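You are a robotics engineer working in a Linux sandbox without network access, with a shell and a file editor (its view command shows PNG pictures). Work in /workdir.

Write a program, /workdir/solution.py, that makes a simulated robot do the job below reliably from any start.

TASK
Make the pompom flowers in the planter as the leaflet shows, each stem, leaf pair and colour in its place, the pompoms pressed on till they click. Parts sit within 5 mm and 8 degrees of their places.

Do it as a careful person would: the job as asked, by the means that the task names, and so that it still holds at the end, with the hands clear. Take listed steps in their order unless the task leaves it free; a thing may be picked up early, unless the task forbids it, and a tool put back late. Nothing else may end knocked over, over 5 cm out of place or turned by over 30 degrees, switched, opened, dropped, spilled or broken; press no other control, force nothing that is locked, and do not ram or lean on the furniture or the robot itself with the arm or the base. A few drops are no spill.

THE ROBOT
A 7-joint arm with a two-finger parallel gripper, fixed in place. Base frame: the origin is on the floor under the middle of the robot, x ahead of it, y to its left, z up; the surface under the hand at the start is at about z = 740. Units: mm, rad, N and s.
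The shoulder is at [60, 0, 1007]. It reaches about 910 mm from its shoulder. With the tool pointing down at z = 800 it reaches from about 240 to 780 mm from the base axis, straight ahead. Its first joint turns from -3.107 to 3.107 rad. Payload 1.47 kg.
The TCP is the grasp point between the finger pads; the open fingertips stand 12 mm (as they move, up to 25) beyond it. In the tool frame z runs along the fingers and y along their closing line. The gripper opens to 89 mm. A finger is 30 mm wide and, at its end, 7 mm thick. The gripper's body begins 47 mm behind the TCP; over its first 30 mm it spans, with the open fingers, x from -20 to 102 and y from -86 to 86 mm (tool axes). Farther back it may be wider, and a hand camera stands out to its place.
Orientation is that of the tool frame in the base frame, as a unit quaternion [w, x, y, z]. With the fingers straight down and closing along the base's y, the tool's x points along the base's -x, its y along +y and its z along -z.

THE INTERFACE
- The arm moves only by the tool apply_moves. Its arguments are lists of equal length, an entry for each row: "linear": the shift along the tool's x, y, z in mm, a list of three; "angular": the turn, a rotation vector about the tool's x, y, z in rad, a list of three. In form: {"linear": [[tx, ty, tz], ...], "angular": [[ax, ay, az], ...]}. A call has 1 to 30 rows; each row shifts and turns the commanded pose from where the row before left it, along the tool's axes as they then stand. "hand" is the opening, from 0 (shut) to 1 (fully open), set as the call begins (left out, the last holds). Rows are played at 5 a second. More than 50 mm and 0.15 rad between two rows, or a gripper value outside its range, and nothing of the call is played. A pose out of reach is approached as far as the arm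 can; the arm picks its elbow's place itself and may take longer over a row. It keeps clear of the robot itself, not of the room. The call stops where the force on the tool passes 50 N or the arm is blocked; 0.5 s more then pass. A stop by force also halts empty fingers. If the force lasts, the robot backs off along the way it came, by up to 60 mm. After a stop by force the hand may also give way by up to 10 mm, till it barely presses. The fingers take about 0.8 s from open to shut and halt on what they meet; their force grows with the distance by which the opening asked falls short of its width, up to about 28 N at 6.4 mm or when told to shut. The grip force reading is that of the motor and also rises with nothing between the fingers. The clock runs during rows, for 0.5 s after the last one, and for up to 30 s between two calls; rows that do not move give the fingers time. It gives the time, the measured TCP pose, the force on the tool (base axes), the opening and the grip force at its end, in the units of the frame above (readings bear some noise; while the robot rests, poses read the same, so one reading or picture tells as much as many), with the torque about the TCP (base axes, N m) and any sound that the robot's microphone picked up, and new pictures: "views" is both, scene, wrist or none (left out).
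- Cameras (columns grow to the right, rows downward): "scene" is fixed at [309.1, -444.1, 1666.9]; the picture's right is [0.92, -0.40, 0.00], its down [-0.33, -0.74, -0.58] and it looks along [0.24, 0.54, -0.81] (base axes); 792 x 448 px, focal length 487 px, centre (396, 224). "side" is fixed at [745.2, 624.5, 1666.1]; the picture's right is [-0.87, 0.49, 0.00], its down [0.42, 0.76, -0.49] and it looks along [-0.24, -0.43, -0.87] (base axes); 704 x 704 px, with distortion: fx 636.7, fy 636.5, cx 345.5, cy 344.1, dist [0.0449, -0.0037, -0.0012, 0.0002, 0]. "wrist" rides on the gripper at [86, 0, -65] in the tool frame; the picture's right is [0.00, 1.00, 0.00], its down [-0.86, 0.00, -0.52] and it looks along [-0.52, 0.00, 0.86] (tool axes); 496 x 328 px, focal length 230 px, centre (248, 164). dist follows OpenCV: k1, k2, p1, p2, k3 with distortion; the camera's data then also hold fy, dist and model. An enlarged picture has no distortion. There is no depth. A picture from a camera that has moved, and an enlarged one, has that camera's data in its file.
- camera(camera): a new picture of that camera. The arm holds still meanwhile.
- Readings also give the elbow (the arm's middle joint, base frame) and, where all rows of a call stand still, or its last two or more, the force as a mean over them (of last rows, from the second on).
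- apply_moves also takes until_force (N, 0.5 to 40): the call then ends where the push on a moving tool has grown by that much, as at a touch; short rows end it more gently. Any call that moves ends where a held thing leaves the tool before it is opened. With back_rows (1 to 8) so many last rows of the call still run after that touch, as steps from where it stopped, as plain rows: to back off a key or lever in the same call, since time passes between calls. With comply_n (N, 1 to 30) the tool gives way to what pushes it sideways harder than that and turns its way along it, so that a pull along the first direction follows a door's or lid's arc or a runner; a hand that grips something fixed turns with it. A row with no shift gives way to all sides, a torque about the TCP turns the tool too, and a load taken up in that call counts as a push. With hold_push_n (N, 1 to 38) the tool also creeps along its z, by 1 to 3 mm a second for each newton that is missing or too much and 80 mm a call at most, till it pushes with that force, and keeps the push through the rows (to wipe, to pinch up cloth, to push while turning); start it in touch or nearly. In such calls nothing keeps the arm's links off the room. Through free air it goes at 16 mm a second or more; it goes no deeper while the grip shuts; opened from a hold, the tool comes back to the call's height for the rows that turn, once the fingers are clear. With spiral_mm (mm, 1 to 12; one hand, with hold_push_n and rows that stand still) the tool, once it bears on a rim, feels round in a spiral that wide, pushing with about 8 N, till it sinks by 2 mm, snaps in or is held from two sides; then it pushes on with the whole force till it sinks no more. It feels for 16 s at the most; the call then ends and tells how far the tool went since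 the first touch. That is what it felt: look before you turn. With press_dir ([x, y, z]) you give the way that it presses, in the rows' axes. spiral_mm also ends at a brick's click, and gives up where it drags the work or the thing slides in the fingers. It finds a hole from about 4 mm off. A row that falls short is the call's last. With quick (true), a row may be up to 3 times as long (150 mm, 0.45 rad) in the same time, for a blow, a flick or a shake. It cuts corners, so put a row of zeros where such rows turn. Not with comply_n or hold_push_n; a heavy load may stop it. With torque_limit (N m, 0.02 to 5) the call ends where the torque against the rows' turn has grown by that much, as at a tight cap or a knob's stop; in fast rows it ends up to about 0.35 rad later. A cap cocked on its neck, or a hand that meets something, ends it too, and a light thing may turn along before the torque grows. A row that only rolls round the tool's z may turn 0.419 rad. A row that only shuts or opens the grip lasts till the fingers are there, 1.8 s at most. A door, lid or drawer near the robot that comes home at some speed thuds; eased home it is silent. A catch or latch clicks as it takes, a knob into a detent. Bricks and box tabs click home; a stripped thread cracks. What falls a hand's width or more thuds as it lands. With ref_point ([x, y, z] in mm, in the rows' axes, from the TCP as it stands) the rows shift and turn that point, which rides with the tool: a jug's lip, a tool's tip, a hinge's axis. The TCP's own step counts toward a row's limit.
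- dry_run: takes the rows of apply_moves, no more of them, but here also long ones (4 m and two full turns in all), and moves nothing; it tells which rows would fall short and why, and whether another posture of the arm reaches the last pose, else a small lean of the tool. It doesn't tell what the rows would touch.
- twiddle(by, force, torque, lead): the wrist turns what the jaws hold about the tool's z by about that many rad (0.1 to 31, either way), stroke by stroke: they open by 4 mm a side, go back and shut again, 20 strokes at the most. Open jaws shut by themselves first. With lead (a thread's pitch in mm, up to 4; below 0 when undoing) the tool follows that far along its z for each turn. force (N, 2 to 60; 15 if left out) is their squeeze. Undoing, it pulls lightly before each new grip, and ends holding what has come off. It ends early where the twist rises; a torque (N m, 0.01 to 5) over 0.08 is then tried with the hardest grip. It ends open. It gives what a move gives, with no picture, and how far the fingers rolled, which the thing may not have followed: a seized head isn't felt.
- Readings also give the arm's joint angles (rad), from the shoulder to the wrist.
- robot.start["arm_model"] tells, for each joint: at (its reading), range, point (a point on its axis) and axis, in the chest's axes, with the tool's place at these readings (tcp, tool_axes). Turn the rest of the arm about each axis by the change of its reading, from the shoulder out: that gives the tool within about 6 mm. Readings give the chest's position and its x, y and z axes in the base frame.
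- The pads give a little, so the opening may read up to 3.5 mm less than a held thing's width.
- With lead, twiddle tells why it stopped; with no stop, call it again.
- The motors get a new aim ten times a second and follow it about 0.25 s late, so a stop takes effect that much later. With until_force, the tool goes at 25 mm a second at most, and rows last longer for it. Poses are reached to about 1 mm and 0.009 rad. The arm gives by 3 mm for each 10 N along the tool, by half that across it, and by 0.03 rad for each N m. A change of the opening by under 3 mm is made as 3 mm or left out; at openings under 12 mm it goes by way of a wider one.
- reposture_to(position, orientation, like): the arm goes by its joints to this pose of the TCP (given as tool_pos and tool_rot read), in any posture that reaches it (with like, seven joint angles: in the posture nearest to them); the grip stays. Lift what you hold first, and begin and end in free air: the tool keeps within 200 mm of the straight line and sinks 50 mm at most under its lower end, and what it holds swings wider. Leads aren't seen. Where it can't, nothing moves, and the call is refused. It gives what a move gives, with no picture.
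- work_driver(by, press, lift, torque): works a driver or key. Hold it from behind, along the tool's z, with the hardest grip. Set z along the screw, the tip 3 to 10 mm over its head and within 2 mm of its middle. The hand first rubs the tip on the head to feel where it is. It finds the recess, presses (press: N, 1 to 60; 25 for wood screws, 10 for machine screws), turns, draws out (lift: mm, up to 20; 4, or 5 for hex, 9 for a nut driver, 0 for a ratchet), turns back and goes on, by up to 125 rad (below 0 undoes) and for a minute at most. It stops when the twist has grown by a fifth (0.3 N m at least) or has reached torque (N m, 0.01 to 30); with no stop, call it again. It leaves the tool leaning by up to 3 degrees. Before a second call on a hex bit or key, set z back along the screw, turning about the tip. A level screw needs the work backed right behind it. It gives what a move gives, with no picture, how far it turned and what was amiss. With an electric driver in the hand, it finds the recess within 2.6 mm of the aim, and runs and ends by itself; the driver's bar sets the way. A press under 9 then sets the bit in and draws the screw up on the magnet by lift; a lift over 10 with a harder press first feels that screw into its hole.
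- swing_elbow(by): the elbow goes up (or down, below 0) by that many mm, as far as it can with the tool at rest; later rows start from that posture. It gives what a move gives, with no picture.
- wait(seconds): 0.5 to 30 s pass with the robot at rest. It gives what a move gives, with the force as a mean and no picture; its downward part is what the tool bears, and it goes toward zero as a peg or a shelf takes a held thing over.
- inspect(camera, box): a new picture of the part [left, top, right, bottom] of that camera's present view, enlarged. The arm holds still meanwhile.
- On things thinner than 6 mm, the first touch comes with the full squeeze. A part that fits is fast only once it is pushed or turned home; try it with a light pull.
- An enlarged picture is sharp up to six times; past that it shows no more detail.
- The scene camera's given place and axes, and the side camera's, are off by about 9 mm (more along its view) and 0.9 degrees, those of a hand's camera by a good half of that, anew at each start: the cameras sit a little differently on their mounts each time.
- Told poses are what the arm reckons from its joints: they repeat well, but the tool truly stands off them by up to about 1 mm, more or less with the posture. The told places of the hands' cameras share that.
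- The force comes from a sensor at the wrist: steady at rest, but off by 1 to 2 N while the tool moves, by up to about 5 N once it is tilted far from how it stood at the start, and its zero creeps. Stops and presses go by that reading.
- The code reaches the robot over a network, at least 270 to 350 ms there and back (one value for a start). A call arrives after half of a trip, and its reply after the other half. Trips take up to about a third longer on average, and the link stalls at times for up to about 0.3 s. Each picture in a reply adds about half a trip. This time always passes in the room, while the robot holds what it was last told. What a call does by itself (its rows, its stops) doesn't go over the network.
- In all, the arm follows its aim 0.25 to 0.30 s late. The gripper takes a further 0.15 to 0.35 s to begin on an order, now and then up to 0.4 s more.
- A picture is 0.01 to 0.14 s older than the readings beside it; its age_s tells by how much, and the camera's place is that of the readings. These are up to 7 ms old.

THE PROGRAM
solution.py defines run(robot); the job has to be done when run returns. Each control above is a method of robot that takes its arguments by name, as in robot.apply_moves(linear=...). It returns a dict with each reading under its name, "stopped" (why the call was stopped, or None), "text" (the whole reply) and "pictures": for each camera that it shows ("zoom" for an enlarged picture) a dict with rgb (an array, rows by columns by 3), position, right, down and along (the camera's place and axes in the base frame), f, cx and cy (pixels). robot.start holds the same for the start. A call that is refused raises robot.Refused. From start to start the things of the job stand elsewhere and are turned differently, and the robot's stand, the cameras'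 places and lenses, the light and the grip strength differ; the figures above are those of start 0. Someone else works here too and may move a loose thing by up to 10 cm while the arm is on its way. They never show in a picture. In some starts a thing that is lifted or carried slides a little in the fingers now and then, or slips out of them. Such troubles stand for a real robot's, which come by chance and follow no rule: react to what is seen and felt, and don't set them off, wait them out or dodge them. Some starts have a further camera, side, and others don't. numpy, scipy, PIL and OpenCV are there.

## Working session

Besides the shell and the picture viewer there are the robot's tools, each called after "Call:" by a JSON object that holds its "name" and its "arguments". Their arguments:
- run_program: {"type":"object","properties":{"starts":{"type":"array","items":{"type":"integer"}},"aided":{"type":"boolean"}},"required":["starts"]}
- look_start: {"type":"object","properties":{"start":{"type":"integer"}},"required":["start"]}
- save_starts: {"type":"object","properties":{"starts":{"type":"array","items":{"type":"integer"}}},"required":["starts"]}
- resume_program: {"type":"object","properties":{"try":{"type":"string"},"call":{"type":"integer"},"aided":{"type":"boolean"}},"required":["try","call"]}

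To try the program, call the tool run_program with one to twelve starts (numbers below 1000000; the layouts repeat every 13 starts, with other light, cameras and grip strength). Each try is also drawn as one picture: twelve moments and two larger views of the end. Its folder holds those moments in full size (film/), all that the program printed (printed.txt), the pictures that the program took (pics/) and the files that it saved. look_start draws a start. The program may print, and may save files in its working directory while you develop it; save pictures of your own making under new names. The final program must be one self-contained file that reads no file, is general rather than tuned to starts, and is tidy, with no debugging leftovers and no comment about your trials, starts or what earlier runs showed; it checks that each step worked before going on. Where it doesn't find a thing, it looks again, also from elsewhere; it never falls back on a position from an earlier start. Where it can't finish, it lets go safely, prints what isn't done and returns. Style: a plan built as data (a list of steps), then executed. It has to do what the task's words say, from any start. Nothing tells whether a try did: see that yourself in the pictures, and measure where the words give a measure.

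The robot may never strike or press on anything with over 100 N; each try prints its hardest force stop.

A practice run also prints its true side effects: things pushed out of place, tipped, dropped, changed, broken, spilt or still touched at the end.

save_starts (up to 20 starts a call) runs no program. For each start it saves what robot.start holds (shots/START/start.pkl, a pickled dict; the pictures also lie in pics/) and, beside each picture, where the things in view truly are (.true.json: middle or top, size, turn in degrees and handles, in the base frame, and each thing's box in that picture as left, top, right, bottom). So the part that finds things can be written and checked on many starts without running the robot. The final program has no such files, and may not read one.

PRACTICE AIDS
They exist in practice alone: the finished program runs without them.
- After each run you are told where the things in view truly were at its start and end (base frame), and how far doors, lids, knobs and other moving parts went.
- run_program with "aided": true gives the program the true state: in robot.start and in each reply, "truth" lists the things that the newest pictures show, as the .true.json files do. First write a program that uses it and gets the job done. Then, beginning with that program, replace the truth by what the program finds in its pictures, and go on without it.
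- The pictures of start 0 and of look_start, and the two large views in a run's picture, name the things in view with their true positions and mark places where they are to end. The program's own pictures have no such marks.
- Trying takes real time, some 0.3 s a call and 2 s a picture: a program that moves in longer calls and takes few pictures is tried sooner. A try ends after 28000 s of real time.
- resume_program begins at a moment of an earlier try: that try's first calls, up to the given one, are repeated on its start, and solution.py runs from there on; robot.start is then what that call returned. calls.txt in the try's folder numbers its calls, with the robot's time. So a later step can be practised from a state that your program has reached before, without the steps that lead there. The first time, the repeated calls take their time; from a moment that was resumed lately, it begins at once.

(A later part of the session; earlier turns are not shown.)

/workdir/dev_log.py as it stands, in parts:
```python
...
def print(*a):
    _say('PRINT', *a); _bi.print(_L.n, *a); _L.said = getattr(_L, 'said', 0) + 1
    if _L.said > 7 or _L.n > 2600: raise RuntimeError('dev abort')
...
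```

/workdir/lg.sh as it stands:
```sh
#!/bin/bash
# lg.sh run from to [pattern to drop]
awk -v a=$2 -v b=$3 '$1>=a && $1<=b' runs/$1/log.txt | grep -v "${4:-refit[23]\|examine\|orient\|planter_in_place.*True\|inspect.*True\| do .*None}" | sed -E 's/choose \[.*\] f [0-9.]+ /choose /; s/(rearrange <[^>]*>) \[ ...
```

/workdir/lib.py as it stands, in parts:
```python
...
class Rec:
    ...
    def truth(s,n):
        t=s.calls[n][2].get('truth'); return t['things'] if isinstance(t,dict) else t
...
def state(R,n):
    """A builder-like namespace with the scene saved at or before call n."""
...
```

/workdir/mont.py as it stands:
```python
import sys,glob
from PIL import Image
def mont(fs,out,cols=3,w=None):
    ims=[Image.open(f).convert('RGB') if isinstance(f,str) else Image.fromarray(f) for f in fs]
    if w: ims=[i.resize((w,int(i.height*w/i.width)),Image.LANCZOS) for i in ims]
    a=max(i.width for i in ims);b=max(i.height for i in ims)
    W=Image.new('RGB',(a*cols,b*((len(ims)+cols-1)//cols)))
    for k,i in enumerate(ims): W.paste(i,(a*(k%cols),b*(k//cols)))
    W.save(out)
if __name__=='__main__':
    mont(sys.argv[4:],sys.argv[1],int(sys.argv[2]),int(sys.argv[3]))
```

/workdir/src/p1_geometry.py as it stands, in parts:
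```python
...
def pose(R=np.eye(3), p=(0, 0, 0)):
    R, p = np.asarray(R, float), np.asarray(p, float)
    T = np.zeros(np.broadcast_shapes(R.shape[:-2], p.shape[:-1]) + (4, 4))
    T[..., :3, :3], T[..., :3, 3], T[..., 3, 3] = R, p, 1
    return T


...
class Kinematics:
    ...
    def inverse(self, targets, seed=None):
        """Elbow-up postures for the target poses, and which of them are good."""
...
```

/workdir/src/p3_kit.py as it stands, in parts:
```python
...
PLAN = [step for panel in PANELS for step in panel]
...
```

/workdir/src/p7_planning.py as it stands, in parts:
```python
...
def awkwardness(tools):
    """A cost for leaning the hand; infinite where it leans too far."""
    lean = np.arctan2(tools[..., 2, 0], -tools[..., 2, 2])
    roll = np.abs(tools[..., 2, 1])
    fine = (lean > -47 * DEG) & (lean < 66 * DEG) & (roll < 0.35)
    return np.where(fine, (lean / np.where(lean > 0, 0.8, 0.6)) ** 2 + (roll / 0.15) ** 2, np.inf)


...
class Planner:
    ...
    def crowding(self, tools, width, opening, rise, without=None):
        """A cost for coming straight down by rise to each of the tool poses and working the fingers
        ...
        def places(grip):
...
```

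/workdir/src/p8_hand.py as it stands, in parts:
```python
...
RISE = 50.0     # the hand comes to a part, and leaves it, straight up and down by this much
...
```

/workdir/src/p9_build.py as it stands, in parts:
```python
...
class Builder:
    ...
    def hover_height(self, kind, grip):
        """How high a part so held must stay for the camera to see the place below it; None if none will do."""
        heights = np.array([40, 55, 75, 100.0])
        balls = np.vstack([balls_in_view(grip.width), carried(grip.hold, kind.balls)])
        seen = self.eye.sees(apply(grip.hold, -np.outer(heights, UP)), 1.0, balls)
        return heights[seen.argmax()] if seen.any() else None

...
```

Call:
{"name": "run_program", "arguments": {"starts": [117,118,119,120,121,122,123,124,125,126], "aided": true}}

```text
start 117: the program ran to its end; ended at 1749 s after 693 calls; force stops 0; side effects: none; picture: runs/024_start117/film.png
truly, at the start (base frame, mm): wooden planter middle [526.0, 86.0, 765.0], turned 122.0 degrees; medium stem middle [562.0, 318.0, 807.0], turned -94.0 degrees; leaf pair middle [743.0, 449.0, 756.0], turned 7.0 degrees; long stem middle [729.0, 307.0, 823.0], turned -94.0 degrees; leaf pair middle [692.0, 344.0, 756.0], turned -2.0 degrees; short stem middle [674.0, 310.0, 790.0], turned -94.0 degrees; long stem middle [506.0, 322.0, 823.0], turned -94.0 degrees; leaf pair middle [665.0, 450.0, 756.0], turned -125.0 degrees; medium stem middle [618.0, 314.0, 807.0], turned -94.0 degrees; leaf pair middle [532.0, 475.0, 756.0], turned 65.0 degrees; pompom head middle [628.0, -302.0, 766.0], turned -179.0 degrees; pompom head middle [493.0, -206.0, 766.0], turned -6.0 degrees; pompom head middle [570.0, -257.0, 766.0], turned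 18.0 degrees; pompom head middle [663.0, -205.0, 766.0], turned 95.0 degrees; pompom head middle [707.0, -302.0, 766.0], turned -151.0 degrees; stem board middle [622.0, 374.0, 754.0], turned -94.0 degrees
truly, at the end (base frame, mm): wooden planter middle [526.0, 86.0, 765.0], turned 122.0 degrees; medium stem middle [459.0, 191.0, 827.0], turned -101.0 degrees; leaf pair middle [743.0, 449.0, 756.0], turned 7.0 degrees; long stem middle [729.0, 307.0, 823.0], turned -94.0 degrees; leaf pair middle [691.0, 345.0, 756.0], turned -2.0 degrees; short stem middle [526.0, 86.0, 810.0], turned -114.0 degrees; long stem middle [505.0, 322.0, 823.0], turned -94.0 degrees; leaf pair middle [665.0, 451.0, 756.0], turned -125.0 degrees; medium stem middle [333.0, -411.0, 745.0], turned -60.0 degrees; leaf pair middle [532.0, 476.0, 756.0], turned 65.0 degrees; pompom head middle [628.0, -302.0, 766.0], turned -179.0 degrees; pompom head middle [493.0, -206.0, 766.0], turned -6.0 degrees; pompom head middle [570.0, -257.0, 766.0], turned 18.0 degrees; pompom head middle [663.0, -205.0, 766.0], turned 95.0 degrees; pompom head middle [707.0, -302.0, 766.0], turned -151.0 degrees; pompom board middle [575.0, -264.0, 750.0], turned -60.0 degrees
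145 medium stem at hole 5: stopped on the way: dropped on purpose
248 medium stem at hole 5: a pose is out of reach
340 medium stem at hole 5: the medium stem doesn't come up: stopped in row 10: the held thing left the tool; the commanded pose is now the measured one
418 medium stem at hole 5: a pose is out of reach
512 medium stem at hole 5: a pose is out of reach
595 medium stem at hole 5: a pose is out of reach
599 medium stem at hole 5: stopped on the way: stopped in row 12: the held thing left the tool; the commanded pose is now the measured one
682 medium stem at hole 5: a pose is out of reach
693 Not done: medium stem at hole 5, long stem at hole 2, long stem at hole 4, leaf pair at hole 1, leaf pair at hole 5, leaf pair at hole 2, leaf pair at hole 4, blue pompom at hole 3, yellow pompom at hole 1, orange pompom at hole 5, pink pompom at hole 2, red pompom at hole 4
dev abort
turns 0 calls 693 pics 244 sim 1748 real 1110 cpu 109

start 118: the program ran to its end; ended at 2581 s after 1070 calls; force stops 0; side effects: none; picture: runs/024_start118/film.png
truly, at the start (base frame, mm): wooden planter middle [573.0, -73.0, 765.0], turned 21.0 degrees; medium stem middle [566.0, 231.0, 807.0], turned -90.0 degrees; leaf pair middle [649.0, 302.0, 755.0], turned 166.0 degrees; long stem middle [734.0, 231.0, 823.0], turned -90.0 degrees; leaf pair middle [648.0, 160.0, 749.0], turned -176.0 degrees; short stem middle [678.0, 231.0, 790.0], turned -90.0 degrees; long stem middle [510.0, 232.0, 823.0], turned -90.0 degrees; leaf pair middle [584.0, 378.0, 756.0], turned 94.0 degrees; medium stem middle [622.0, 231.0, 807.0], turned -90.0 degrees; leaf pair middle [506.0, 300.0, 756.0], turned 28.0 degrees; pompom head middle [571.0, -395.0, 766.0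], turned -156.0 degrees; pompom head middle [706.0, -429.0, 766.0], turned 89.0 degrees; pompom head middle [673.0, -248.0, 766.0], turned -77.0 degrees; pompom head middle [615.0, -305.0, 766.0], turned -39.0 degrees; pompom head middle [467.0, -421.0, 766.0], turned -141.0 degrees; stem board middle [623.0, 291.0, 754.0], turned -90.0 degrees
truly, at the end (base frame, mm): wooden planter middle [573.0, -73.0, 765.0], turned 21.0 degrees; medium stem middle [566.0, 231.0, 807.0], turned -90.0 degrees; leaf pair middle [649.0, 302.0, 755.0], turned 166.0 degrees; long stem middle [734.0, 231.0, 823.0], turned -90.0 degrees; leaf pair middle [648.0, 160.0, 749.0], turned -176.0 degrees; short stem middle [359.0, 385.0, 745.0], turned -119.0 degrees; long stem middle [510.0, 232.0, 823.0], turned -90.0 degrees; leaf pair middle [584.0, 378.0, 756.0], turned 94.0 degrees; medium stem middle [622.0, 231.0, 807.0], turned -90.0 degrees; leaf pair middle [506.0, 300.0, 756.0], turned 28.0 degrees; pompom head middle [571.0, -395.0, 766.0], turned -156.0 degrees; pompom head middle [706.0, -429.0, 766.0], turned 89.0 degrees; pompom head middle [673.0, -248.0, 766.0], turned -77.0 degrees; pompom head middle [615.0, -305.0, 766.0], turned -39.0 degrees; pompom head middle [467.0, -421.0, 766.0], turned -141.0 degrees; flower leaflet middle [891.0, -35.0, 873.0], turned -88.0 degrees
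78 short stem at hole 3: stopped on the way: stopped in row 10: the held thing left the tool; the commanded pose is now the measured one
159 short stem at hole 3: stopped on the way: stopped in row 8: the held thing left the tool; the commanded pose is now the measured one
232 short stem at hole 3: a pose is out of reach
309 short stem at hole 3: a pose is out of reach
497 short stem at hole 3: no short stem is found
690 short stem at hole 3: no short stem is found
882 short stem at hole 3: no short stem is found
1070 short stem at hole 3: no short stem is found
dev abort
turns 0 calls 1070 pics 478 sim 2581 real 1603 cpu 247

start 119: the program ran to its end; ended at 2284 s after 917 calls; force stops 0; side effects: none; picture: runs/024_start119/film.png
truly, at the start (base frame, mm): wooden planter middle [511.0, 6.0, 765.0], turned 128.0 degrees; medium stem middle [567.0, 252.0, 807.0], turned -90.0 degrees; leaf pair middle [555.0, 385.0, 756.0], turned -142.0 degrees; long stem middle [735.0, 252.0, 823.0], turned -90.0 degrees; leaf pair middle [739.0, 413.0, 756.0], turned 168.0 degrees; short stem middle [679.0, 252.0, 790.0], turned -90.0 degrees; long stem middle [511.0, 252.0, 823.0], turned -90.0 degrees; leaf pair middle [636.0, 351.0, 756.0], turned -126.0 degrees; medium stem middle [623.0, 252.0, 807.0], turned -90.0 degrees; leaf pair middle [466.0, 425.0, 750.0], turned 146.0 degrees; pompom head middle [623.0, -245.0, 766.0], turned 110.0 degrees; pompom head middle [657.0, -350.0, 767.0], turned 68.0 degrees; pompom head middle [723.0, -207.0, 766.0], turned 170.0 degrees; pompom head middle [531.0, -198.0, 766.0], turned -178.0 degrees; pompom head middle [521.0, -294.0, 766.0], turned -112.0 degrees
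truly, at the end (base frame, mm): wooden planter middle [511.0, 6.0, 765.0], turned 128.0 degrees; medium stem middle [436.0, 104.0, 827.0], turned -93.0 degrees; leaf pair middle [555.0, 385.0, 756.0], turned -142.0 degrees; long stem middle [340.0, -370.0, 745.0], turned -59.0 degrees; leaf pair middle [739.0, 413.0, 756.0], turned 168.0 degrees; short stem middle [511.0, 6.0, 810.0], turned -125.0 degrees; long stem middle [474.0, 55.0, 843.0], turned -118.0 degrees; leaf pair middle [636.0, 351.0, 756.0], turned -126.0 degrees; medium stem middle [587.0, -92.0, 827.0], turned -131.0 degrees; leaf pair middle [466.0, 425.0, 750.0], turned 146.0 degrees; pompom head middle [623.0, -245.0, 766.0], turned 110.0 degrees; pompom head middle [657.0, -350.0, 767.0], turned 68.0 degrees; pompom head middle [723.0, -207.0, 766.0], turned 170.0 degrees; pompom head middle [531.0, -198.0, 766.0], turned -178.0 degrees; pompom head middle [521.0, -294.0, 766.0], turned -112.0 degrees; pompom board middle [623.0, -277.0, 750.0], turned -89.0 degrees
221 long stem at hole 4: stopped on the way: dropped on purpose
369 long stem at hole 4: a pose is out of reach
452 long stem at hole 4: a pose is out of reach
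530 long stem at hole 4: a pose is out of reach
606 long stem at hole 4: a pose is out of reach
687 long stem at hole 4: a pose is out of reach
765 long stem at hole 4: a pose is out of reach
908 long stem at hole 4: a pose is out of reach
917 Not done: long stem at hole 4, leaf pair at hole 1, leaf pair at hole 5, leaf pair at hole 2, leaf pair at hole 4, blue pompom at hole 3, yellow pompom at hole 1, orange pompom at hole 5, pink pompom at hole 2, red pompom at hole 4
dev abort
turns 0 calls 917 pics 334 sim 2284 real 1418 cpu 140

start 120: the program ran to its end; ended at 1636 s after 716 calls; force stops 0; side effects: none; picture: runs/024_start120/film.png
truly, at the start (base frame, mm): wooden planter middle [568.0, 73.0, 765.0], turned -12.0 degrees; medium stem middle [550.0, 351.0, 807.0], turned -90.0 degrees; leaf pair middle [738.0, 425.0, 756.0], turned -155.0 degrees; long stem middle [718.0, 352.0, 823.0], turned -90.0 degrees; leaf pair middle [574.0, 509.0, 756.0], turned -101.0 degrees; short stem middle [662.0, 352.0, 790.0], turned -90.0 degrees; long stem middle [494.0, 351.0, 823.0], turned -90.0 degrees; leaf pair middle [601.0, 425.0, 756.0], turned 86.0 degrees; medium stem middle [606.0, 351.0, 807.0], turned -90.0 degrees; leaf pair middle [506.0, 496.0, 756.0], turned 91.0 degrees; pompom head middle [604.0, -79.0, 766.0], turned -136.0 degrees; pompom head middle [495.0, -158.0, 766.0], turned 93.0 degrees; pompom head middle [590.0, -208.0, 766.0], turned 106.0 degrees; pompom head middle [693.0, -106.0, 766.0], turned 180.0 degrees; pompom head middle [728.0, -229.0, 766.0], turned -101.0 degrees
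truly, at the end (base frame, mm): wooden planter middle [568.0, 73.0, 765.0], turned -12.0 degrees; medium stem middle [447.0, 99.0, 827.0], turned -101.0 degrees; leaf pair middle [654.0, 385.0, 756.0], turned -154.0 degrees; long stem middle [628.0, 60.0, 843.0], turned -104.0 degrees; leaf pair middle [507.0, 86.0, 848.0], turned 132.0 degrees; short stem middle [568.0, 73.0, 810.0], turned -110.0 degrees; long stem middle [507.0, 86.0, 843.0], turned -115.0 degrees; leaf pair middle [447.0, 99.0, 834.0], turned -157.0 degrees; medium stem middle [689.0, 47.0, 827.0], turned -121.0 degrees; leaf pair middle [689.0, 46.0, 834.0], turned -157.0 degrees; pompom head middle [604.0, -79.0, 766.0], turned -136.0 degrees; pompom head middle [495.0, -158.0, 766.0], turned 93.0 degrees; pompom head middle [590.0, -208.0, 766.0], turned 106.0 degrees; pompom head middle [693.0, -106.0, 766.0], turned 180.0 degrees; pompom head middle [728.0, -229.0, 766.0], turned -101.0 degrees; stem board middle [605.0, 411.0, 754.0], turned -90.0 degrees
244 leaf pair at hole 1: stopped on the way: dropped on purpose
373 leaf pair at hole 2: the leaf pair isn't where it was
453 leaf pair at hole 4: the leaf pair can't be taken where it lies
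497 leaf pair at hole 4: the leaf pair can't be taken where it lies
542 leaf pair at hole 4: the leaf pair can't be taken where it lies
584 leaf pair at hole 4: the leaf pair can't be taken where it lies
627 leaf pair at hole 4: the leaf pair can't be taken where it lies
673 leaf pair at hole 4: the leaf pair can't be taken where it lies
716 leaf pair at hole 4: the leaf pair can't be taken where it lies
dev abort
turns 0 calls 716 pics 253 sim 1635 real 1061 cpu 115

start 121: the program ran to its end; ended at 2542 s after 1080 calls; force stops 0; side effects: none; picture: runs/024_start121/film.png
truly, at the start (base frame, mm): wooden planter middle [493.0, -163.0, 765.0], turned -176.0 degrees; medium stem middle [570.0, 104.0, 807.0], turned -70.0 degrees; leaf pair middle [469.0, 264.0, 749.0], turned 26.0 degrees; long stem middle [728.0, 160.0, 823.0], turned -70.0 degrees; leaf pair middle [716.0, 263.0, 756.0], turned -84.0 degrees; short stem middle [675.0, 142.0, 790.0], turned -70.0 degrees; long stem middle [517.0, 86.0, 823.0], turned -70.0 degrees; leaf pair middle [572.0, 38.0, 749.0], turned -163.0 degrees; medium stem middle [623.0, 123.0, 807.0], turned -70.0 degrees; leaf pair middle [633.0, 269.0, 756.0], turned 121.0 degrees; pompom head middle [611.0, -338.0, 766.0], turned -163.0 degrees; pompom head middle [502.0, -388.0, 766.0], turned -166.0 degrees; pompom head middle [604.0, -413.0, 766.0], turned 174.0 degrees; pompom head middle [491.0, -631.0, 761.0], turned 175.0 degrees; pompom head middle [692.0, -417.0, 766.0], turned 133.0 degrees; stem board middle [602.0, 179.0, 754.0], turned -70.0 degrees
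truly, at the end (base frame, mm): wooden planter middle [493.0, -163.0, 765.0], turned -176.0 degrees; medium stem middle [617.0, -154.0, 827.0], turned -97.0 degrees; leaf pair middle [469.0, 264.0, 749.0], turned 26.0 degrees; long stem middle [733.0, 235.0, 750.0], turned 82.0 degrees; leaf pair middle [716.0, 264.0, 756.0], turned -87.0 degrees; short stem middle [493.0, -163.0, 810.0], turned -87.0 degrees; long stem middle [331.0, -390.0, 745.0], turned -61.0 degrees; leaf pair middle [572.0, 38.0, 749.0], turned -163.0 degrees; medium stem middle [370.0, -173.0, 827.0], turned 7.0 degrees; leaf pair middle [633.0, 269.0, 756.0], turned 121.0 degrees; pompom head middle [611.0, -338.0, 766.0], turned -163.0 degrees; pompom head middle [502.0, -388.0, 766.0], turned -166.0 degrees; pompom head middle [604.0, -413.0, 766.0], turned 174.0 degrees; pompom head middle [491.0, -631.0, 761.0], turned 175.0 degrees; pompom head middle [692.0, -417.0, 766.0], turned 133.0 degrees; pompom board middle [613.0, -421.0, 750.0], turned -93.0 degrees
146 medium stem at hole 5: stopped on the way: stopped in row 11: the held thing left the tool; the commanded pose is now the measured one
289 long stem at hole 2: stopped on the way: dropped on purpose
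370 long stem at hole 2: stopped on the way: dropped on purpose
470 long stem at hole 2: a pose is out of reach
636 long stem at hole 2: a pose is out of reach
724 long stem at hole 2: a pose is out of reach
809 long stem at hole 2: stopped on the way: stopped in row 1: the held thing left the tool; the commanded pose is now the measured one
963 long stem at hole 2: a pose is out of reach
1071 long stem at hole 2: a pose is out of reach
1080 Not done: long stem at hole 2, long stem at hole 4, leaf pair at hole 1, leaf pair at hole 5, leaf pair at hole 2, leaf pair at hole 4, blue pompom at hole 3, yellow pompom at hole 1, orange pompom at hole 5, pink pompom at hole 2, red pompom at hole 4
dev abort
turns 0 calls 1080 pics 408 sim 2542 real 1562 cpu 160

start 122: the program ran to its end; ended at 1322 s after 590 calls; force stops 0; side effects: none; picture: runs/024_start122/film.png
truly, at the start (base frame, mm): wooden planter middle [538.0, -8.0, 765.0], turned -167.0 degrees; medium stem middle [572.0, 314.0, 807.0], turned -89.0 degrees; leaf pair middle [621.0, 489.0, 751.0], turned 105.0 degrees; long stem middle [740.0, 317.0, 823.0], turned -89.0 degrees; leaf pair middle [610.0, 401.0, 756.0], turned 45.0 degrees; short stem middle [684.0, 316.0, 790.0], turned -89.0 degrees; long stem middle [516.0, 312.0, 823.0], turned -89.0 degrees; leaf pair middle [589.0, 240.0, 749.0], turned 18.0 degrees; medium stem middle [628.0, 315.0, 807.0], turned -89.0 degrees; leaf pair middle [523.0, 453.0, 756.0], turned -92.0 degrees; pompom head middle [618.0, -307.0, 766.0], turned -147.0 degrees; pompom head middle [543.0, -194.0, 766.0], turned 8.0 degrees; pompom head middle [749.0, -167.0, 766.0], turned -95.0 degrees; pompom head middle [626.0, -205.0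, 766.0], turned -127.0 degrees; pompom head middle [734.0, -268.0, 766.0], turned 37.0 degrees
truly, at the end (base frame, mm): wooden planter middle [538.0, -8.0, 765.0], turned -167.0 degrees; medium stem middle [572.0, 314.0, 807.0], turned -89.0 degrees; leaf pair middle [621.0, 489.0, 751.0], turned 105.0 degrees; long stem middle [740.0, 317.0, 823.0], turned -89.0 degrees; leaf pair middle [610.0, 401.0, 756.0], turned 45.0 degrees; short stem middle [578.0, 75.0, 745.0], turned 114.0 degrees; long stem middle [516.0, 312.0, 823.0], turned -89.0 degrees; leaf pair middle [589.0, 240.0, 749.0], turned 18.0 degrees; medium stem middle [628.0, 315.0, 807.0], turned -89.0 degrees; leaf pair middle [523.0, 453.0, 756.0], turned -92.0 degrees; pompom head middle [618.0, -307.0, 766.0], turned -147.0 degrees; pompom head middle [543.0, -194.0, 766.0], turned 8.0 degrees; pompom head middle [749.0, -167.0, 766.0], turned -95.0 degrees; pompom head middle [626.0, -205.0, 766.0], turned -127.0 degrees; pompom head middle [734.0, -268.0, 766.0], turned 37.0 degrees; stem board middle [627.0, 375.0, 754.0], turned -89.0 degrees
78 short stem at hole 3: stopped on the way: dropped on purpose
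140 short stem at hole 3: the short stem can't be taken where it lies
207 short stem at hole 3: the short stem can't be taken where it lies
267 short stem at hole 3: the short stem can't be taken where it lies
329 short stem at hole 3: the short stem can't be taken where it lies
396 short stem at hole 3: the short stem can't be taken where it lies
462 short stem at hole 3: the short stem can't be taken where it lies
584 short stem at hole 3: the short stem can't be taken where it lies
590 Not done: short stem at hole 3, medium stem at hole 1, medium stem at hole 5, long stem at hole 2, long stem at hole 4, leaf pair at hole 1, leaf pair at hole 5, leaf pair at hole 2, leaf pair at hole 4, blue pompom at hole 3, yellow pompom at hole 1, orange pompom at hole 5, pink pompom at hole 2, red pompom at hole 4
dev abort
turns 0 calls 590 pics 259 sim 1322 real 806 cpu 126

start 123: the program ran to its end; ended at 4747 s after 2034 calls; force stops 0; side effects: none; picture: runs/024_start123/film.png
truly, at the start (base frame, mm): wooden planter middle [531.0, 50.0, 765.0], turned 54.0 degrees; medium stem middle [565.0, 291.0, 807.0], turned -86.0 degrees; leaf pair middle [580.0, 439.0, 756.0], turned 134.0 degrees; long stem middle [733.0, 304.0, 823.0], turned -86.0 degrees; leaf pair middle [492.0, 407.0, 756.0], turned 73.0 degrees; short stem middle [677.0, 299.0, 790.0], turned -86.0 degrees; long stem middle [509.0, 287.0, 823.0], turned -86.0 degrees; leaf pair middle [520.0, 322.0, 756.0], turned 7.0 degrees; medium stem middle [621.0, 295.0, 807.0], turned -86.0 degrees; leaf pair middle [735.0, 376.0, 756.0], turned 176.0 degrees; pompom head middle [592.0, -224.0, 766.0], turned -16.0 degrees; pompom head middle [708.0, -94.0, 761.0], turned 177.0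 degrees; pompom head middle [656.0, -292.0, 766.0], turned -169.0 degrees; pompom head middle [731.0, -218.0, 766.0], turned -21.0 degrees; pompom head middle [513.0, -390.0, 761.0], turned 172.0 degrees; stem board middle [617.0, 355.0, 754.0], turned -86.0 degrees
truly, at the end (base frame, mm): wooden planter middle [531.0, 50.0, 765.0], turned 54.0 degrees; medium stem middle [604.0, 151.0, 827.0], turned 180.0 degrees; leaf pair middle [580.0, 440.0, 756.0], turned 134.0 degrees; long stem middle [733.0, 305.0, 823.0], turned -86.0 degrees; leaf pair middle [492.0, 407.0, 756.0], turned 73.0 degrees; short stem middle [531.0, 50.0, 810.0], turned -115.0 degrees; long stem middle [509.0, 287.0, 823.0], turned -86.0 degrees; leaf pair middle [520.0, 322.0, 756.0], turned 7.0 degrees; medium stem middle [612.0, 175.0, 851.0], turned -119.0 degrees; leaf pair middle [735.0, 377.0, 756.0], turned 176.0 degrees; pompom head middle [592.0, -224.0, 766.0], turned -16.0 degrees; pompom head middle [708.0, -94.0, 761.0], turned 177.0 degrees; pompom head middle [656.0, -292.0, 766.0], turned -169.0 degrees; pompom head middle [731.0, -218.0, 766.0], turned -21.0 degrees; pompom head middle [513.0, -390.0, 761.0], turned 172.0 degrees
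112 medium stem at hole 1: stopped on the way: dropped on purpose
195 medium stem at hole 1: stopped on the way: dropped on purpose
452 medium stem at hole 5: no medium stem is found
685 medium stem at hole 5: no medium stem is found
928 medium stem at hole 5: no medium stem is found
1131 medium stem at hole 5: no medium stem is found
1352 medium stem at hole 5: no medium stem is found
1600 medium stem at hole 5: no medium stem is found
1807 medium stem at hole 5: no medium stem is found
2034 medium stem at hole 5: no medium stem is found
dev abort
turns 0 calls 2034 pics 937 sim 4747 real 2708 cpu 400

start 124: the program ran to its end; ended at 3721 s after 1499 calls; force stops 0; side effects: none; picture: runs/024_start124/film.png
truly, at the start (base frame, mm): wooden planter middle [497.0, 33.0, 765.0], turned 173.0 degrees; medium stem middle [556.0, 306.0, 807.0], turned -80.0 degrees; leaf pair middle [543.0, 359.0, 756.0], turned -10.0 degrees; long stem middle [721.0, 337.0, 823.0], turned -80.0 degrees; leaf pair middle [612.0, 442.0, 756.0], turned -126.0 degrees; short stem middle [666.0, 327.0, 790.0], turned -80.0 degrees; long stem middle [501.0, 296.0, 823.0], turned -80.0 degrees; leaf pair middle [499.0, 451.0, 756.0], turned -89.0 degrees; medium stem middle [611.0, 317.0, 807.0], turned -80.0 degrees; leaf pair middle [673.0, 271.0, 750.0], turned 35.0 degrees; pompom head middle [749.0, -201.0, 766.0], turned 98.0 degrees; pompom head middle [488.0, -299.0, 766.0], turned 143.0 degrees; pompom head middle [778.0, -55.0, 761.0], turned 108.0 degrees; pompom head middle [609.0, -246.0, 766.0], turned 148.0 degrees; pompom head middle [627.0, -449.0, 761.0], turned 145.0 degrees; pompom board middle [616.0, -240.0, 750.0], turned -90.0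 degrees
truly, at the end (base frame, mm): wooden planter middle [497.0, 33.0, 765.0], turned 173.0 degrees; medium stem middle [374.0, 48.0, 827.0], turned -106.0 degrees; leaf pair middle [542.0, 360.0, 756.0], turned -10.0 degrees; long stem middle [720.0, 338.0, 823.0], turned -79.0 degrees; leaf pair middle [611.0, 443.0, 756.0], turned -126.0 degrees; short stem middle [497.0, 33.0, 810.0], turned -97.0 degrees; long stem middle [500.0, 297.0, 823.0], turned -79.0 degrees; leaf pair middle [499.0, 452.0, 756.0], turned -89.0 degrees; medium stem middle [356.0, -424.0, 745.0], turned -60.0 degrees; leaf pair middle [673.0, 271.0, 750.0], turned 35.0 degrees; pompom head middle [749.0, -201.0, 766.0], turned 98.0 degrees; pompom head middle [488.0, -299.0, 766.0], turned 143.0 degrees; pompom head middle [778.0, -55.0, 761.0], turned 108.0 degrees; pompom head middle [609.0, -246.0, 766.0], turned 148.0 degrees; pompom head middle [627.0, -449.0, 761.0], turned 145.0 degrees; pompom board middle [616.0, -240.0, 750.0], turned -90.0 degrees
180 medium stem at hole 5: stopped on the way: dropped on purpose
445 medium stem at hole 5: no medium stem is found
705 medium stem at hole 5: no medium stem is found
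968 medium stem at hole 5: no medium stem is found
1132 medium stem at hole 5: a pose is out of reach
1261 medium stem at hole 5: a pose is out of reach
1346 medium stem at hole 5: a pose is out of reach
1489 medium stem at hole 5: a pose is out of reach
1499 Not done: medium stem at hole 5, long stem at hole 2, long stem at hole 4, leaf pair at hole 1, leaf pair at hole 5, leaf pair at hole 2, leaf pair at hole 4, blue pompom at hole 3, yellow pompom at hole 1, orange pompom at hole 5, pink pompom at hole 2, red pompom at hole 4
dev abort
turns 0 calls 1499 pics 636 sim 3721 real 2209 cpu 289

start 125: the program ran to its end; ended at 3401 s after 1448 calls; force stops 0; side effects: flowers stem0 is still touched; picture: runs/024_start125/film.png
truly, at the start (base frame, mm): wooden planter middle [552.0, 70.0, 765.0], turned -56.0 degrees; medium stem middle [548.0, 301.0, 807.0], turned -87.0 degrees; leaf pair middle [703.0, 463.0, 756.0], turned -123.0 degrees; long stem middle [716.0, 308.0, 823.0], turned -87.0 degrees; leaf pair middle [623.0, 435.0, 756.0], turned 15.0 degrees; short stem middle [660.0, 306.0, 790.0], turned -87.0 degrees; long stem middle [493.0, 298.0, 823.0], turned -87.0 degrees; leaf pair middle [582.0, 370.0, 756.0], turned 122.0 degrees; medium stem middle [604.0, 303.0, 807.0], turned -87.0 degrees; leaf pair middle [516.0, 433.0, 756.0], turned 94.0 degrees; pompom head middle [730.0, -73.0, 761.0], turned -166.0 degrees; pompom head middle [603.0, -271.0, 766.0], turned 142.0 degrees; pompom head middle [542.0, -106.0, 761.0], turned -135.0 degrees; pompom head middle [374.0, -349.0, 761.0], turned 157.0 degrees; pompom head middle [555.0, -463.0, 761.0], turned 112.0 degrees; pompom board middle [621.0, -244.0, 750.0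], turned -90.0 degrees
truly, at the end (base frame, mm): wooden planter middle [552.0, 70.0, 765.0], turned -56.0 degrees; medium stem middle [327.0, 319.0, 794.0], turned -119.0 degrees; leaf pair middle [703.0, 463.0, 756.0], turned -123.0 degrees; long stem middle [716.0, 309.0, 823.0], turned -87.0 degrees; leaf pair middle [623.0, 435.0, 756.0], turned 15.0 degrees; short stem middle [552.0, 70.0, 810.0], turned -114.0 degrees; long stem middle [493.0, 298.0, 823.0], turned -87.0 degrees; leaf pair middle [582.0, 370.0, 756.0], turned 122.0 degrees; medium stem middle [483.0, 172.0, 827.0], turned -93.0 degrees; leaf pair middle [516.0, 433.0, 756.0], turned 94.0 degrees; pompom head middle [730.0, -73.0, 761.0], turned -166.0 degrees; pompom head middle [603.0, -271.0, 766.0], turned 142.0 degrees; pompom head middle [542.0, -106.0, 761.0], turned -135.0 degrees; pompom head middle [374.0, -349.0, 761.0], turned 157.0 degrees; pompom head middle [555.0, -463.0, 761.0], turned 112.0 degrees; stem board middle [602.0, 363.0, 754.0], turned -87.0 degrees
123 medium stem at hole 1: stopped on the way: dropped on purpose
342 medium stem at hole 5: the medium stem can't be stood up
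619 medium stem at hole 5: the medium stem can't be stood up
852 medium stem at hole 5: the medium stem can't be stood up
956 medium stem at hole 5: a pose is out of reach
1048 medium stem at hole 5: a pose is out of reach
1135 medium stem at hole 5: a pose is out of reach
1285 medium stem at hole 5: a pose is out of reach
1448 medium stem at hole 5: a pose is out of reach
dev abort
turns 0 calls 1448 pics 524 sim 3400 real 2046 cpu 237

start 126: the program ran to its end; ended at 4328 s after 1863 calls; force stops 0; side effects: flowers stem4 is still touched; picture: runs/024_start126/film.png
truly, at the start (base frame, mm): wooden planter middle [536.0, -3.0, 765.0], turned 152.0 degrees; medium stem middle [554.0, 206.0, 807.0], turned -87.0 degrees; leaf pair middle [557.0, 127.0, 749.0], turned -172.0 degrees; long stem middle [722.0, 216.0, 823.0], turned -87.0 degrees; leaf pair middle [640.0, 387.0, 752.0], turned -69.0 degrees; short stem middle [666.0, 213.0, 790.0], turned -87.0 degrees; long stem middle [498.0, 203.0, 823.0], turned -87.0 degrees; leaf pair middle [532.0, 369.0, 756.0], turned 95.0 degrees; medium stem middle [610.0, 210.0, 807.0], turned -87.0 degrees; leaf pair middle [732.0, 346.0, 756.0], turned -153.0 degrees; pompom head middle [517.0, -338.0, 766.0], turned -41.0 degrees; pompom head middle [574.0, -169.0, 761.0], turned 172.0 degrees; pompom head middle [632.0, -402.0, 766.0], turned -24.0 degrees; pompom head middle [791.0, -343.0, 760.0], turned -18.0 degrees; pompom head middle [501.0, -437.0, 766.0], turned 135.0 degrees; pompom board middle [565.0, -377.0, 750.0], turned -96.0 degrees
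truly, at the end (base frame, mm): wooden planter middle [536.0, -3.0, 765.0], turned 152.0 degrees; medium stem middle [427.0, 55.0, 827.0], turned -32.0 degrees; leaf pair middle [585.0, 96.0, 749.0], turned -55.0 degrees; long stem middle [721.0, 218.0, 823.0], turned -87.0 degrees; leaf pair middle [640.0, 388.0, 753.0], turned -69.0 degrees; short stem middle [536.0, -3.0, 810.0], turned -120.0 degrees; long stem middle [497.0, 205.0, 823.0], turned -87.0 degrees; leaf pair middle [532.0, 371.0, 756.0], turned 95.0 degrees; medium stem middle [331.0, 375.0, 794.0], turned 61.0 degrees; leaf pair middle [732.0, 347.0, 756.0], turned -153.0 degrees; pompom head middle [517.0, -338.0, 766.0], turned -41.0 degrees; pompom head middle [574.0, -169.0, 761.0], turned 172.0 degrees; pompom head middle [632.0, -402.0, 766.0], turned -24.0 degrees; pompom head middle [791.0, -343.0, 760.0], turned -18.0 degrees; pompom head middle [501.0, -437.0, 766.0], turned 135.0 degrees; stem board middle [606.0, 271.0, 754.0], turned -87.0 degrees
121 medium stem at hole 1: stopped on the way: dropped on purpose
223 medium stem at hole 1: stopped on the way: dropped on purpose
576 medium stem at hole 5: no medium stem is found
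899 medium stem at hole 5: a pose is out of reach
1103 medium stem at hole 5: a pose is out of reach
1321 medium stem at hole 5: a pose is out of reach
1526 medium stem at hole 5: a pose is out of reach
1614 medium stem at hole 5: a pose is out of reach
1707 medium stem at hole 5: a pose is out of reach
1863 medium stem at hole 5: a pose is out of reach
dev abort
turns 0 calls 1863 pics 809 sim 4328 real 2471 cpu 306
```

```bash
cd /workdir; W=230 ./lg.sh 024_start117 140 345 | grep -v "check_row\|inspect\|survey"; echo; W=230 ./lg.sh 024_start125 120 345 | grep -v "check_row\|inspect\|survey"
```

```text
 143 304 ! [591.3 -17.1 945. ] F [-0.2, 0.0, 0.5] op 19.5 heard: thud, thud
 143 304 DROPPED stem [591.3 -17.1 945. ]
 145 306 PRINT medium stem at hole 5: stopped on the way: dropped on purpose
 151 316 free -> None (from 145)
 207 444 == advance medium stem@2 
 213 460 locate medium stem -> <medium stem [770.7 -65.3 744.9] tilt 90.0 err[-0.3 0.7 -0.1] tilt 90> (from 207)
 213 460 choose -> None (from 213)
 213 460 choose -> <grip w10 o27 cost 1.2 at [-5. 0. 21.8] axis [100. 0. -0.]> (from 213)
 218 475 refit1 share 0.98 len 248 q 0.85 moved [ 0.1 -0.1 -0. ] turned [-0. -0. 0.] <medium stem [770.8 -65.4 744.9] tilt 90.0 err[-0.2 0.6 -0.1] tilt 90>
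 224 486 take <medium stem [770.7 -65.3 744.9] tilt 90.0 err[ -0.3 0.7 -50.1] tilt 90> <grip w10 o27 cost 1.2 at [-5. 0. 21.8] axis [100. 0. -0.]> -> None (from 213)
 227 522 ! [ 282.4 -423.9 766.3] F [-0.2, 0.2, 0.9] op 10.1 touch
 230 528 lay_down -> None (from 224)
 230 528 rearrange <medium stem [770.7 -65.3 744.9] tilt 90.0 err[ 311.7 -256.3 -82.1] tilt 0> -> None (from 213)
 237 546 locate medium stem -> <medium stem [ 330. -391.8 744.9] tilt 90.2 err[-0. 1.2 -0.1] tilt 90> (from 230, cpu 1.0)
 237 546 choose -> <grip w8 o25 cost 5.4 at [30.6 0. 95.6] axis [-50. -0. -87.]> (from 237)
 242 561 refit1 share 1.00 len 286 q 0.95 moved [-0.2 -0.2 -0. ] turned [ 0. -0. -0.] <medium stem [ 329.8 -392.1 744.9] tilt 90.2 err[-0.2 0.9 -0.1] tilt 90>
 248 572 take <medium stem [ 330. -391.8 744.9] tilt 90.2 err[ -0. 0.2 -49.1] tilt 90> <grip w8 o25 cost 5.4 at [30.6 0. 95.6] axis [-50. -0. -87.]> -> None (from 237)
 248 572 PRINT medium stem at hole 5: a pose is out of reach
 254 595 lay_down -> None (from 249)
 257 605 free -> None (from 248)
 322 764 == advance medium stem@2 
 328 776 locate medium stem -> <medium stem [ 339. -426.5 745.1] tilt 89.8 err[-0. 1.5 0.1] tilt 90> (from 322)
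 328 776 choose -> <grip w8 o25 cost 5.0 at [ 37.1 0. 106.9] axis [-50. -0. -87.]> (from 328)
 334 795 refit1 share 1.00 len 278 q 0.94 moved [ 0.1 -0.8 -0. ] turned [ 0. -0. -0.1] <medium stem [ 339.1 -427.2 745. ] tilt 89.8 err[0.1 0.8 0. ] tilt 90>
 340 807 ! [ 382.1 -401.2 816.3] F [0.1, -0.3, 0.0] op 0.0 stopped in row 10: the held thing left the tool; the commanded pose is now the measured one
 340 807 take <medium stem [ 339. -426.5 745.1] tilt 89.8 err[-13. -8.5 0.1] tilt 90> <grip w8 o25 cost 5.0 at [ 37.1 0. 106.9] axis [-50. -0. -87.]> RAISED Trouble("the medium stem doesn't come up: stopped in row 10: the held thi
 340 807 PRINT medium stem at hole 5: the medium stem doesn't come up: stopped in row 10: the held thing left the tool; the commanded pose is now the measured one

 121 256 ! [ 496. 190.2 1048.2] F [-0.2, -0.3, 0.1] op 20.1 heard: thud, thud
 121 256 DROPPED stem [ 496. 190.2 1048.2]
 123 258 PRINT medium stem at hole 1: stopped on the way: dropped on purpose
 129 266 free -> None (from 123)
 198 430 == advance medium stem@-2 
 204 446 locate medium stem -> <medium stem [603.6 304.4 807.1] tilt 0.1 err[-0.4 1.4 0.1] tilt 0> (from 198, cpu 1.1)
 204 446 choose -> <grip w8 o25 cost 2.0 at [ 0. 0. 114.1] axis [ 0. 0. -100.]> (from 204)
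 209 458 refit1 share 0.93 len 142 q 0.71 moved [ 0.5 0.6 -0.1] turned [-0. 0. 0.1] <medium stem [604.1 305. 807.1] tilt 0.1 err[0.1 2. 0.1] tilt 0>
 215 469 take <medium stem [603.6 304.4 807.1] tilt 0.1 err[ -0.4 1.4 -49.9] tilt 0> <grip w8 o25 cost 2.0 at [ 0. 0. 114.1] axis [ 0. 0. -100.]> -> None (from 204)
 220 480 refit1 share 0.99 len 124 q 0.91 moved [-0. -0.5 -0.4] turned [-0.2 0.1 0. ] <medium stem [481.8 174. 891.2] tilt 0.2 err[-0.2 1. 0.2] tilt 0>
 220 480 aim medium stem@-2 V220 -> [[482.3 174.1 790. ] [0. 0. 1.]] (from 220)
 224 488 ! [483.6 174.4 880.1] F [-0.2, -0.7, 0.5] op 8.0 touch
 224 488 lower [482.3 174.1 790. ] [0. 0. 1.] 24.00 -> [24.12 True] (from 220)
 228 494 refit1 share 0.87 len 126 q 0.84 moved [ 0.3 -0.4 -0.5] turned [ 0. 0.2 -0. ] <medium stem [482.2 173.3 826.7] tilt 0.2 err[-0.8 1.3 -0.3] tilt 0>
 228 494 == advance medium stem@2 
 234 506 locate medium stem -> <medium stem [304.3 142.6 744.9] tilt 90.0 err[-0.7 0.6 -0.1] tilt 90> (from 228)
 234 506 choose -> None (from 234)
 234 506 choose -> <grip w10 o27 cost 1.0 at [ 5. -0. 21.8] axis [-100. -0. -0.]> (from 234)
 239 520 refit1 share 1.00 len 176 q 0.98 moved [ 0.4 0.5 -0. ] turned [ 0. -0. 0.] <medium stem [304.7 143.1 744.9] tilt 90.0 err[-0.3 1.1 -0.1] tilt 90>
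 245 530 take <medium stem [304.3 142.6 744.9] tilt 90.0 err[ -0.7 0.6 -50.1] tilt 90> <grip w10 o27 cost 1.0 at [ 5. -0. 21.8] axis [-100. -0. -0.]> -> None (from 234)
 248 547 ! [278.1 409. 766.2] F [-0.2, -0.9, 0.6] op 9.5 touch
 251 553 lay_down -> None (from 245)
 251 553 rearrange <medium stem [304.3 142.6 744.9] tilt 90.0 err[-178.7 -29.4 -82.1] tilt 0> -> None (from 234)
 257 566 locate medium stem -> <medium stem [325.6 381. 744.9] tilt 90.2 err[-1.4 1. -0.1] tilt 90> (from 251)
 257 566 choose -> None (from 257)
 257 566 choose -> <grip w10 o27 cost 1.1 at [-54.7 0. 21.8] axis [100. 0. -0.]> (from 257)
 262 580 refit1 share 0.93 len 267 q 0.76 moved [ 0.7 -0. -0. ] turned [-0. -0. -0.1] <medium stem [326.4 381. 744.8] tilt 90.1 err[-0.6 1. -0.2] tilt 90>
 269 592 take <medium stem [325.6 381. 744.9] tilt 90.2 err[ -1.4 2. -49.1] tilt 90> <grip w10 o27 cost 1.1 at [-54.7 0. 21.8] axis [100. 0. -0.]> -> None (from 257)
 271 599 ! [319.2 398.8 766.4] F [-0.3, -1.2, 0.8] op 9.5 touch
 274 605 lay_down -> None (from 269)
 274 605 rearrange <medium stem [325.6 381. 744.9] tilt 90.2 err[ -0.4 -14. -0.1] tilt 90> -> None (from 257)
 280 620 locate medium stem -> <medium stem [324.6 395.9 744.9] tilt 90.2 err[-1.4 0.9 -0.1] tilt 90> (from 274)
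 280 620 choose -> None (from 280)
 280 620 choose -> <grip w10 o27 cost 1.1 at [ 5. -0. 21.8] axis [-100. -0. -0.]> (from 280)
 285 634 refit1 share 1.00 len 174 q 0.98 moved [-0.5 -1. -0. ] turned [ 0. 0. -0.] <medium stem [324.1 394.9 744.9] tilt 90.2 err[-1.9 -0.1 -0.1] tilt 90>
 291 645 take <medium stem [324.6 395.9 744.9] tilt 90.2 err[ -0.4 1.9 -50.1] tilt 90> <grip w10 o27 cost 1.1 at [ 5. -0. 21.8] axis [-100. -0. -0.]> -> None (from 280)
 293 652 ! [277. 422.6 766.2] F [-0.4, -1.1, 0.6] op 9.5 touch
 296 657 lay_down -> None (from 291)
 296 657 rearrange <medium stem [324.6 395.9 744.9] tilt 90.2 err[-2.4 2.9 -0.1] tilt 90> -> None (from 280)
 302 672 locate medium stem -> <medium stem [326.4 394. 744.9] tilt 90.2 err[-0.6 1. -0.1] tilt 90> (from 296)
 302 672 choose -> None (from 302)
 302 672 choose -> <grip w10 o27 cost 1.1 at [ 5. -0. 21.8] axis [-100. -0. -0.]> (from 302)
 308 692 refit1 share 1.00 len 174 q 0.98 moved [-0.6 -0.7 -0. ] turned [ 0. 0. -0.1] <medium stem [325.8 393.3 744.9] tilt 90.2 err[-1.2 0.3 -0.1] tilt 90>
 314 703 take <medium stem [326.4 394. 744.9] tilt 90.2 err[ -0.6 2. -51.1] tilt 90> <grip w10 o27 cost 1.1 at [ 5. -0. 21.8] axis [-100. -0. -0.]> -> None (from 302)
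 316 709 ! [277. 422.1 766.1] F [-0.5, -1.2, 0.5] op 9.5 touch
 319 715 lay_down -> None (from 314)
 319 715 rearrange <medium stem [326.4 394. 744.9] tilt 90.2 err[ 0.4 1. -0.1] tilt 90> -> None (from 302)
 325 729 locate medium stem -> <medium stem [325. 394.3 744.9] tilt 90.1 err[-1. 1.3 -0.1] tilt 90> (from 319)
 325 729 choose -> None (from 325)
 325 729 choose -> <grip w10 o27 cost 1.1 at [ 5. -0. 21.8] axis [-100. -0. -0.]> (from 325)
 331 750 refit1 share 1.00 len 174 q 0.98 moved [-0.5 -0.9 -0. ] turned [ 0. 0. -0.1] <medium stem [324.6 393.3 744.8] tilt 90.1 err[-1.4 0.3 -0.2] tilt 90>
 337 760 take <medium stem [325. 394.3 744.9] tilt 90.1 err[ -2. 2.3 -50.1] tilt 90> <grip w10 o27 cost 1.1 at [ 5. -0. 21.8] axis [-100. -0. -0.]> -> None (from 325)
 339 767 ! [276.4 424. 767.3] F [-0.8, -0.9, 1.1] op 9.5 touch
 342 772 lay_down -> None (from 337)
 342 772 rearrange <medium stem [325. 394.3 744.9] tilt 90.1 err[-1. 0.3 -0.1] tilt 90> -> None (from 325)
 342 772 PRINT medium stem at hole 5: the medium stem can't be stood up
```

```bash
cd /workdir && cat > t53.py <<'EOF'
exec(open('lib.py').read())
R=Rec(sys.argv[1]); n=int(sys.argv[2]); b=state(R,n)
step=next(s for s in PLAN if s not in b.scene.planted); print(step,(b.scene.planter@step.place)[:3,3])
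part=[p for p in b.scene.loose if p.kind is step.kind and p.tilt>1][0]; print(part.centre,part.pose[:3,2])
picks=[g for g in b.planner.picks(part,RISE) if g.firm]
for g in picks:
    tools,costs=b.places(step)(g); aw=awkwardness(tools)
    cr=b.planner.crowding(tools,g.width,g.width+14,step.stroke+40)
    q,good=b.arm.kinematics.inverse(tools)
    print(g.hold[:3,3],g.hold[:3,2],'cost %.1f'%g.cost,'hover',b.hover_height(step.kind,g),'awk %.1f'%aw.min(),'reach',good.sum(),'crowd ok',np.isfinite(cr).sum())
EOF
python t53.py 024_start125 274 2>&1 | cut -c1-200; python t53.py 024_start117 230 2>&1 | cut -c1-200
```

```text
medium stem at hole 5 [620.6  -31.98 766.01]
[325.08 395.22 745.  ] [ 0.87 -0.5   0.01]
[-73.13   0.    70.92] [ 0.87  0.   -0.5 ] cost 3.2 hover None awk 1.7 reach 18 crowd ok 17
[-61.87   0.    64.42] [ 0.87  0.   -0.5 ] cost 3.1 hover None awk 1.7 reach 18 crowd ok 14
[73.13 -0.   70.92] [-0.87  0.   -0.5 ] cost 3.0 hover None awk inf reach 18 crowd ok 14
[61.87  0.   64.42] [-0.87  0.   -0.5 ] cost 3.0 hover 40.0 awk inf reach 18 crowd ok 12
medium stem at hole 5 [591.58 -17.46 766.  ]
[ 331.29 -395.8   744.65] [0.87 0.5  0.  ]
[-73.13   0.    70.92] [ 0.87  0.   -0.5 ] cost 3.4 hover None awk 1.7 reach 20 crowd ok 18
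[-61.87   0.    64.42] [ 0.87  0.   -0.5 ] cost 3.5 hover None awk 1.7 reach 20 crowd ok 16
[73.13 -0.   70.92] [-0.87  0.   -0.5 ] cost 3.3 hover None awk inf reach 20 crowd ok 16
[57.51 -0.   91.28] [-0.71  0.   -0.71] cost 4.0 hover 40.0 awk 1.7 reach 24 crowd ok 21
[ 37.15   0.   106.9 ] [-0.5  -0.   -0.87] cost 4.8 hover 40.0 awk 0.8 reach 32 crowd ok 32
[61.87  0.   64.42] [-0.87  0.   -0.5 ] cost 3.4 hover 40.0 awk inf reach 20 crowd ok 14
[48.32  0.   82.09] [-0.71  0.   -0.71] cost 4.1 hover 40.0 awk 1.7 reach 24 crowd ok 21
[30.65  0.   95.64] [-0.5  -0.   -0.87] cost 4.8 hover 40.0 awk 0.8 reach 32 crowd ok 32
```

```bash
cd /workdir && for r in 118 123 124 126; do echo == $r; grep "DROPPED\|PRINT\|left the tool" runs/024_start$r/log.txt | head -8 | cut -c1-170; done; python - <<'EOF'
import os;os.chdir('/workdir')
exec(open('lib.py').read())
for run,n in (('118',497),('123',452),('124',445),('126',576)):
    R=Rec('024_start'+run);seen={}
    for k in range(n-150,n):
        for t in R.truth(k) or []:
            if 'stem' in t['name'] and 'board' not in t['name'] and t['tilt']>10: seen[t['name']]=(k,t['centre'],t['yaw'],t['tilt'])
    print(run,seen)
EOF
```

```text
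== 118
  78   172    ! [ 617.1  -13.  1007. ] F [0.2, 0.5, -0.4] op 0.0 stopped in row 10: the held thing left the tool; the commanded pose is now the measured one heard: thud
  78   172 PRINT short stem at hole 3: stopped on the way: stopped in row 10: the held thing left the tool; the commanded pose is now the measured one
 159   365    ! [423.2 269.7 933.5] F [0.6, 1.0, 0.0] op 0.0 stopped in row 8: the held thing left the tool; the commanded pose is now the measured one
 159   365 lay_down RAISED Trouble('stopped on the way: stopped in row 8: the held thing left the tool; the commanded pose is now the measured one')
 159   365 rearrange <short stem [458.9 120.8 744.9] tilt 90.6 err[ 28.9 -53.2  -1.1] tilt 91> [<grip w8 o25 cost 3.5 at [-44.6   0.   54.4] axis [ 87.   0. -50.]> <grip 
 159   365 PRINT short stem at hole 3: stopped on the way: stopped in row 8: the held thing left the tool; the commanded pose is now the measured one
 232   541 PRINT short stem at hole 3: a pose is out of reach
 309   746 PRINT short stem at hole 3: a pose is out of reach
== 123
 110   240 DROPPED stem [577.5 270.  951.8]
 112   243 PRINT medium stem at hole 1: stopped on the way: dropped on purpose
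 193   429 DROPPED stem [ 604.6  150.8 1064.3]
 195   432 PRINT medium stem at hole 1: stopped on the way: dropped on purpose
 452  1044 PRINT medium stem at hole 5: no medium stem is found
 685  1596 PRINT medium stem at hole 5: no medium stem is found
 928  2173 PRINT medium stem at hole 5: no medium stem is found
1131  2652 PRINT medium stem at hole 5: no medium stem is found
== 124
 178   392 DROPPED stem [ 636.3  103.9 1027.4]
 180   394 PRINT medium stem at hole 5: stopped on the way: dropped on purpose
 445  1044 PRINT medium stem at hole 5: no medium stem is found
 705  1675 PRINT medium stem at hole 5: no medium stem is found
 968  2297 PRINT medium stem at hole 5: no medium stem is found
1132  2720 PRINT medium stem at hole 5: a pose is out of reach
1261  3079 PRINT medium stem at hole 5: a pose is out of reach
1346  3306 PRINT medium stem at hole 5: a pose is out of reach
== 126
 119   242 DROPPED stem [426.2  56.1 973.6]
 121   244 PRINT medium stem at hole 1: stopped on the way: dropped on purpose
 221   468 DROPPED stem [ 518.   116.6 1025.9]
 223   470 PRINT medium stem at hole 1: stopped on the way: dropped on purpose
 576  1268 PRINT medium stem at hole 5: no medium stem is found
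 899  2023 PRINT medium stem at hole 5: a pose is out of reach
1103  2510 PRINT medium stem at hole 5: a pose is out of reach
1321  3034 PRINT medium stem at hole 5: a pose is out of reach
118 {'short stem': (496, [359.0, 385.0, 745.0], -119.0, 90)}
123 {}
124 {'medium stem': (444, [668.0, 43.0, 745.0], -164.0, 90)}
126 {'medium stem': (575, [538.0, 71.0, 745.0], -145.0, 90)}
```

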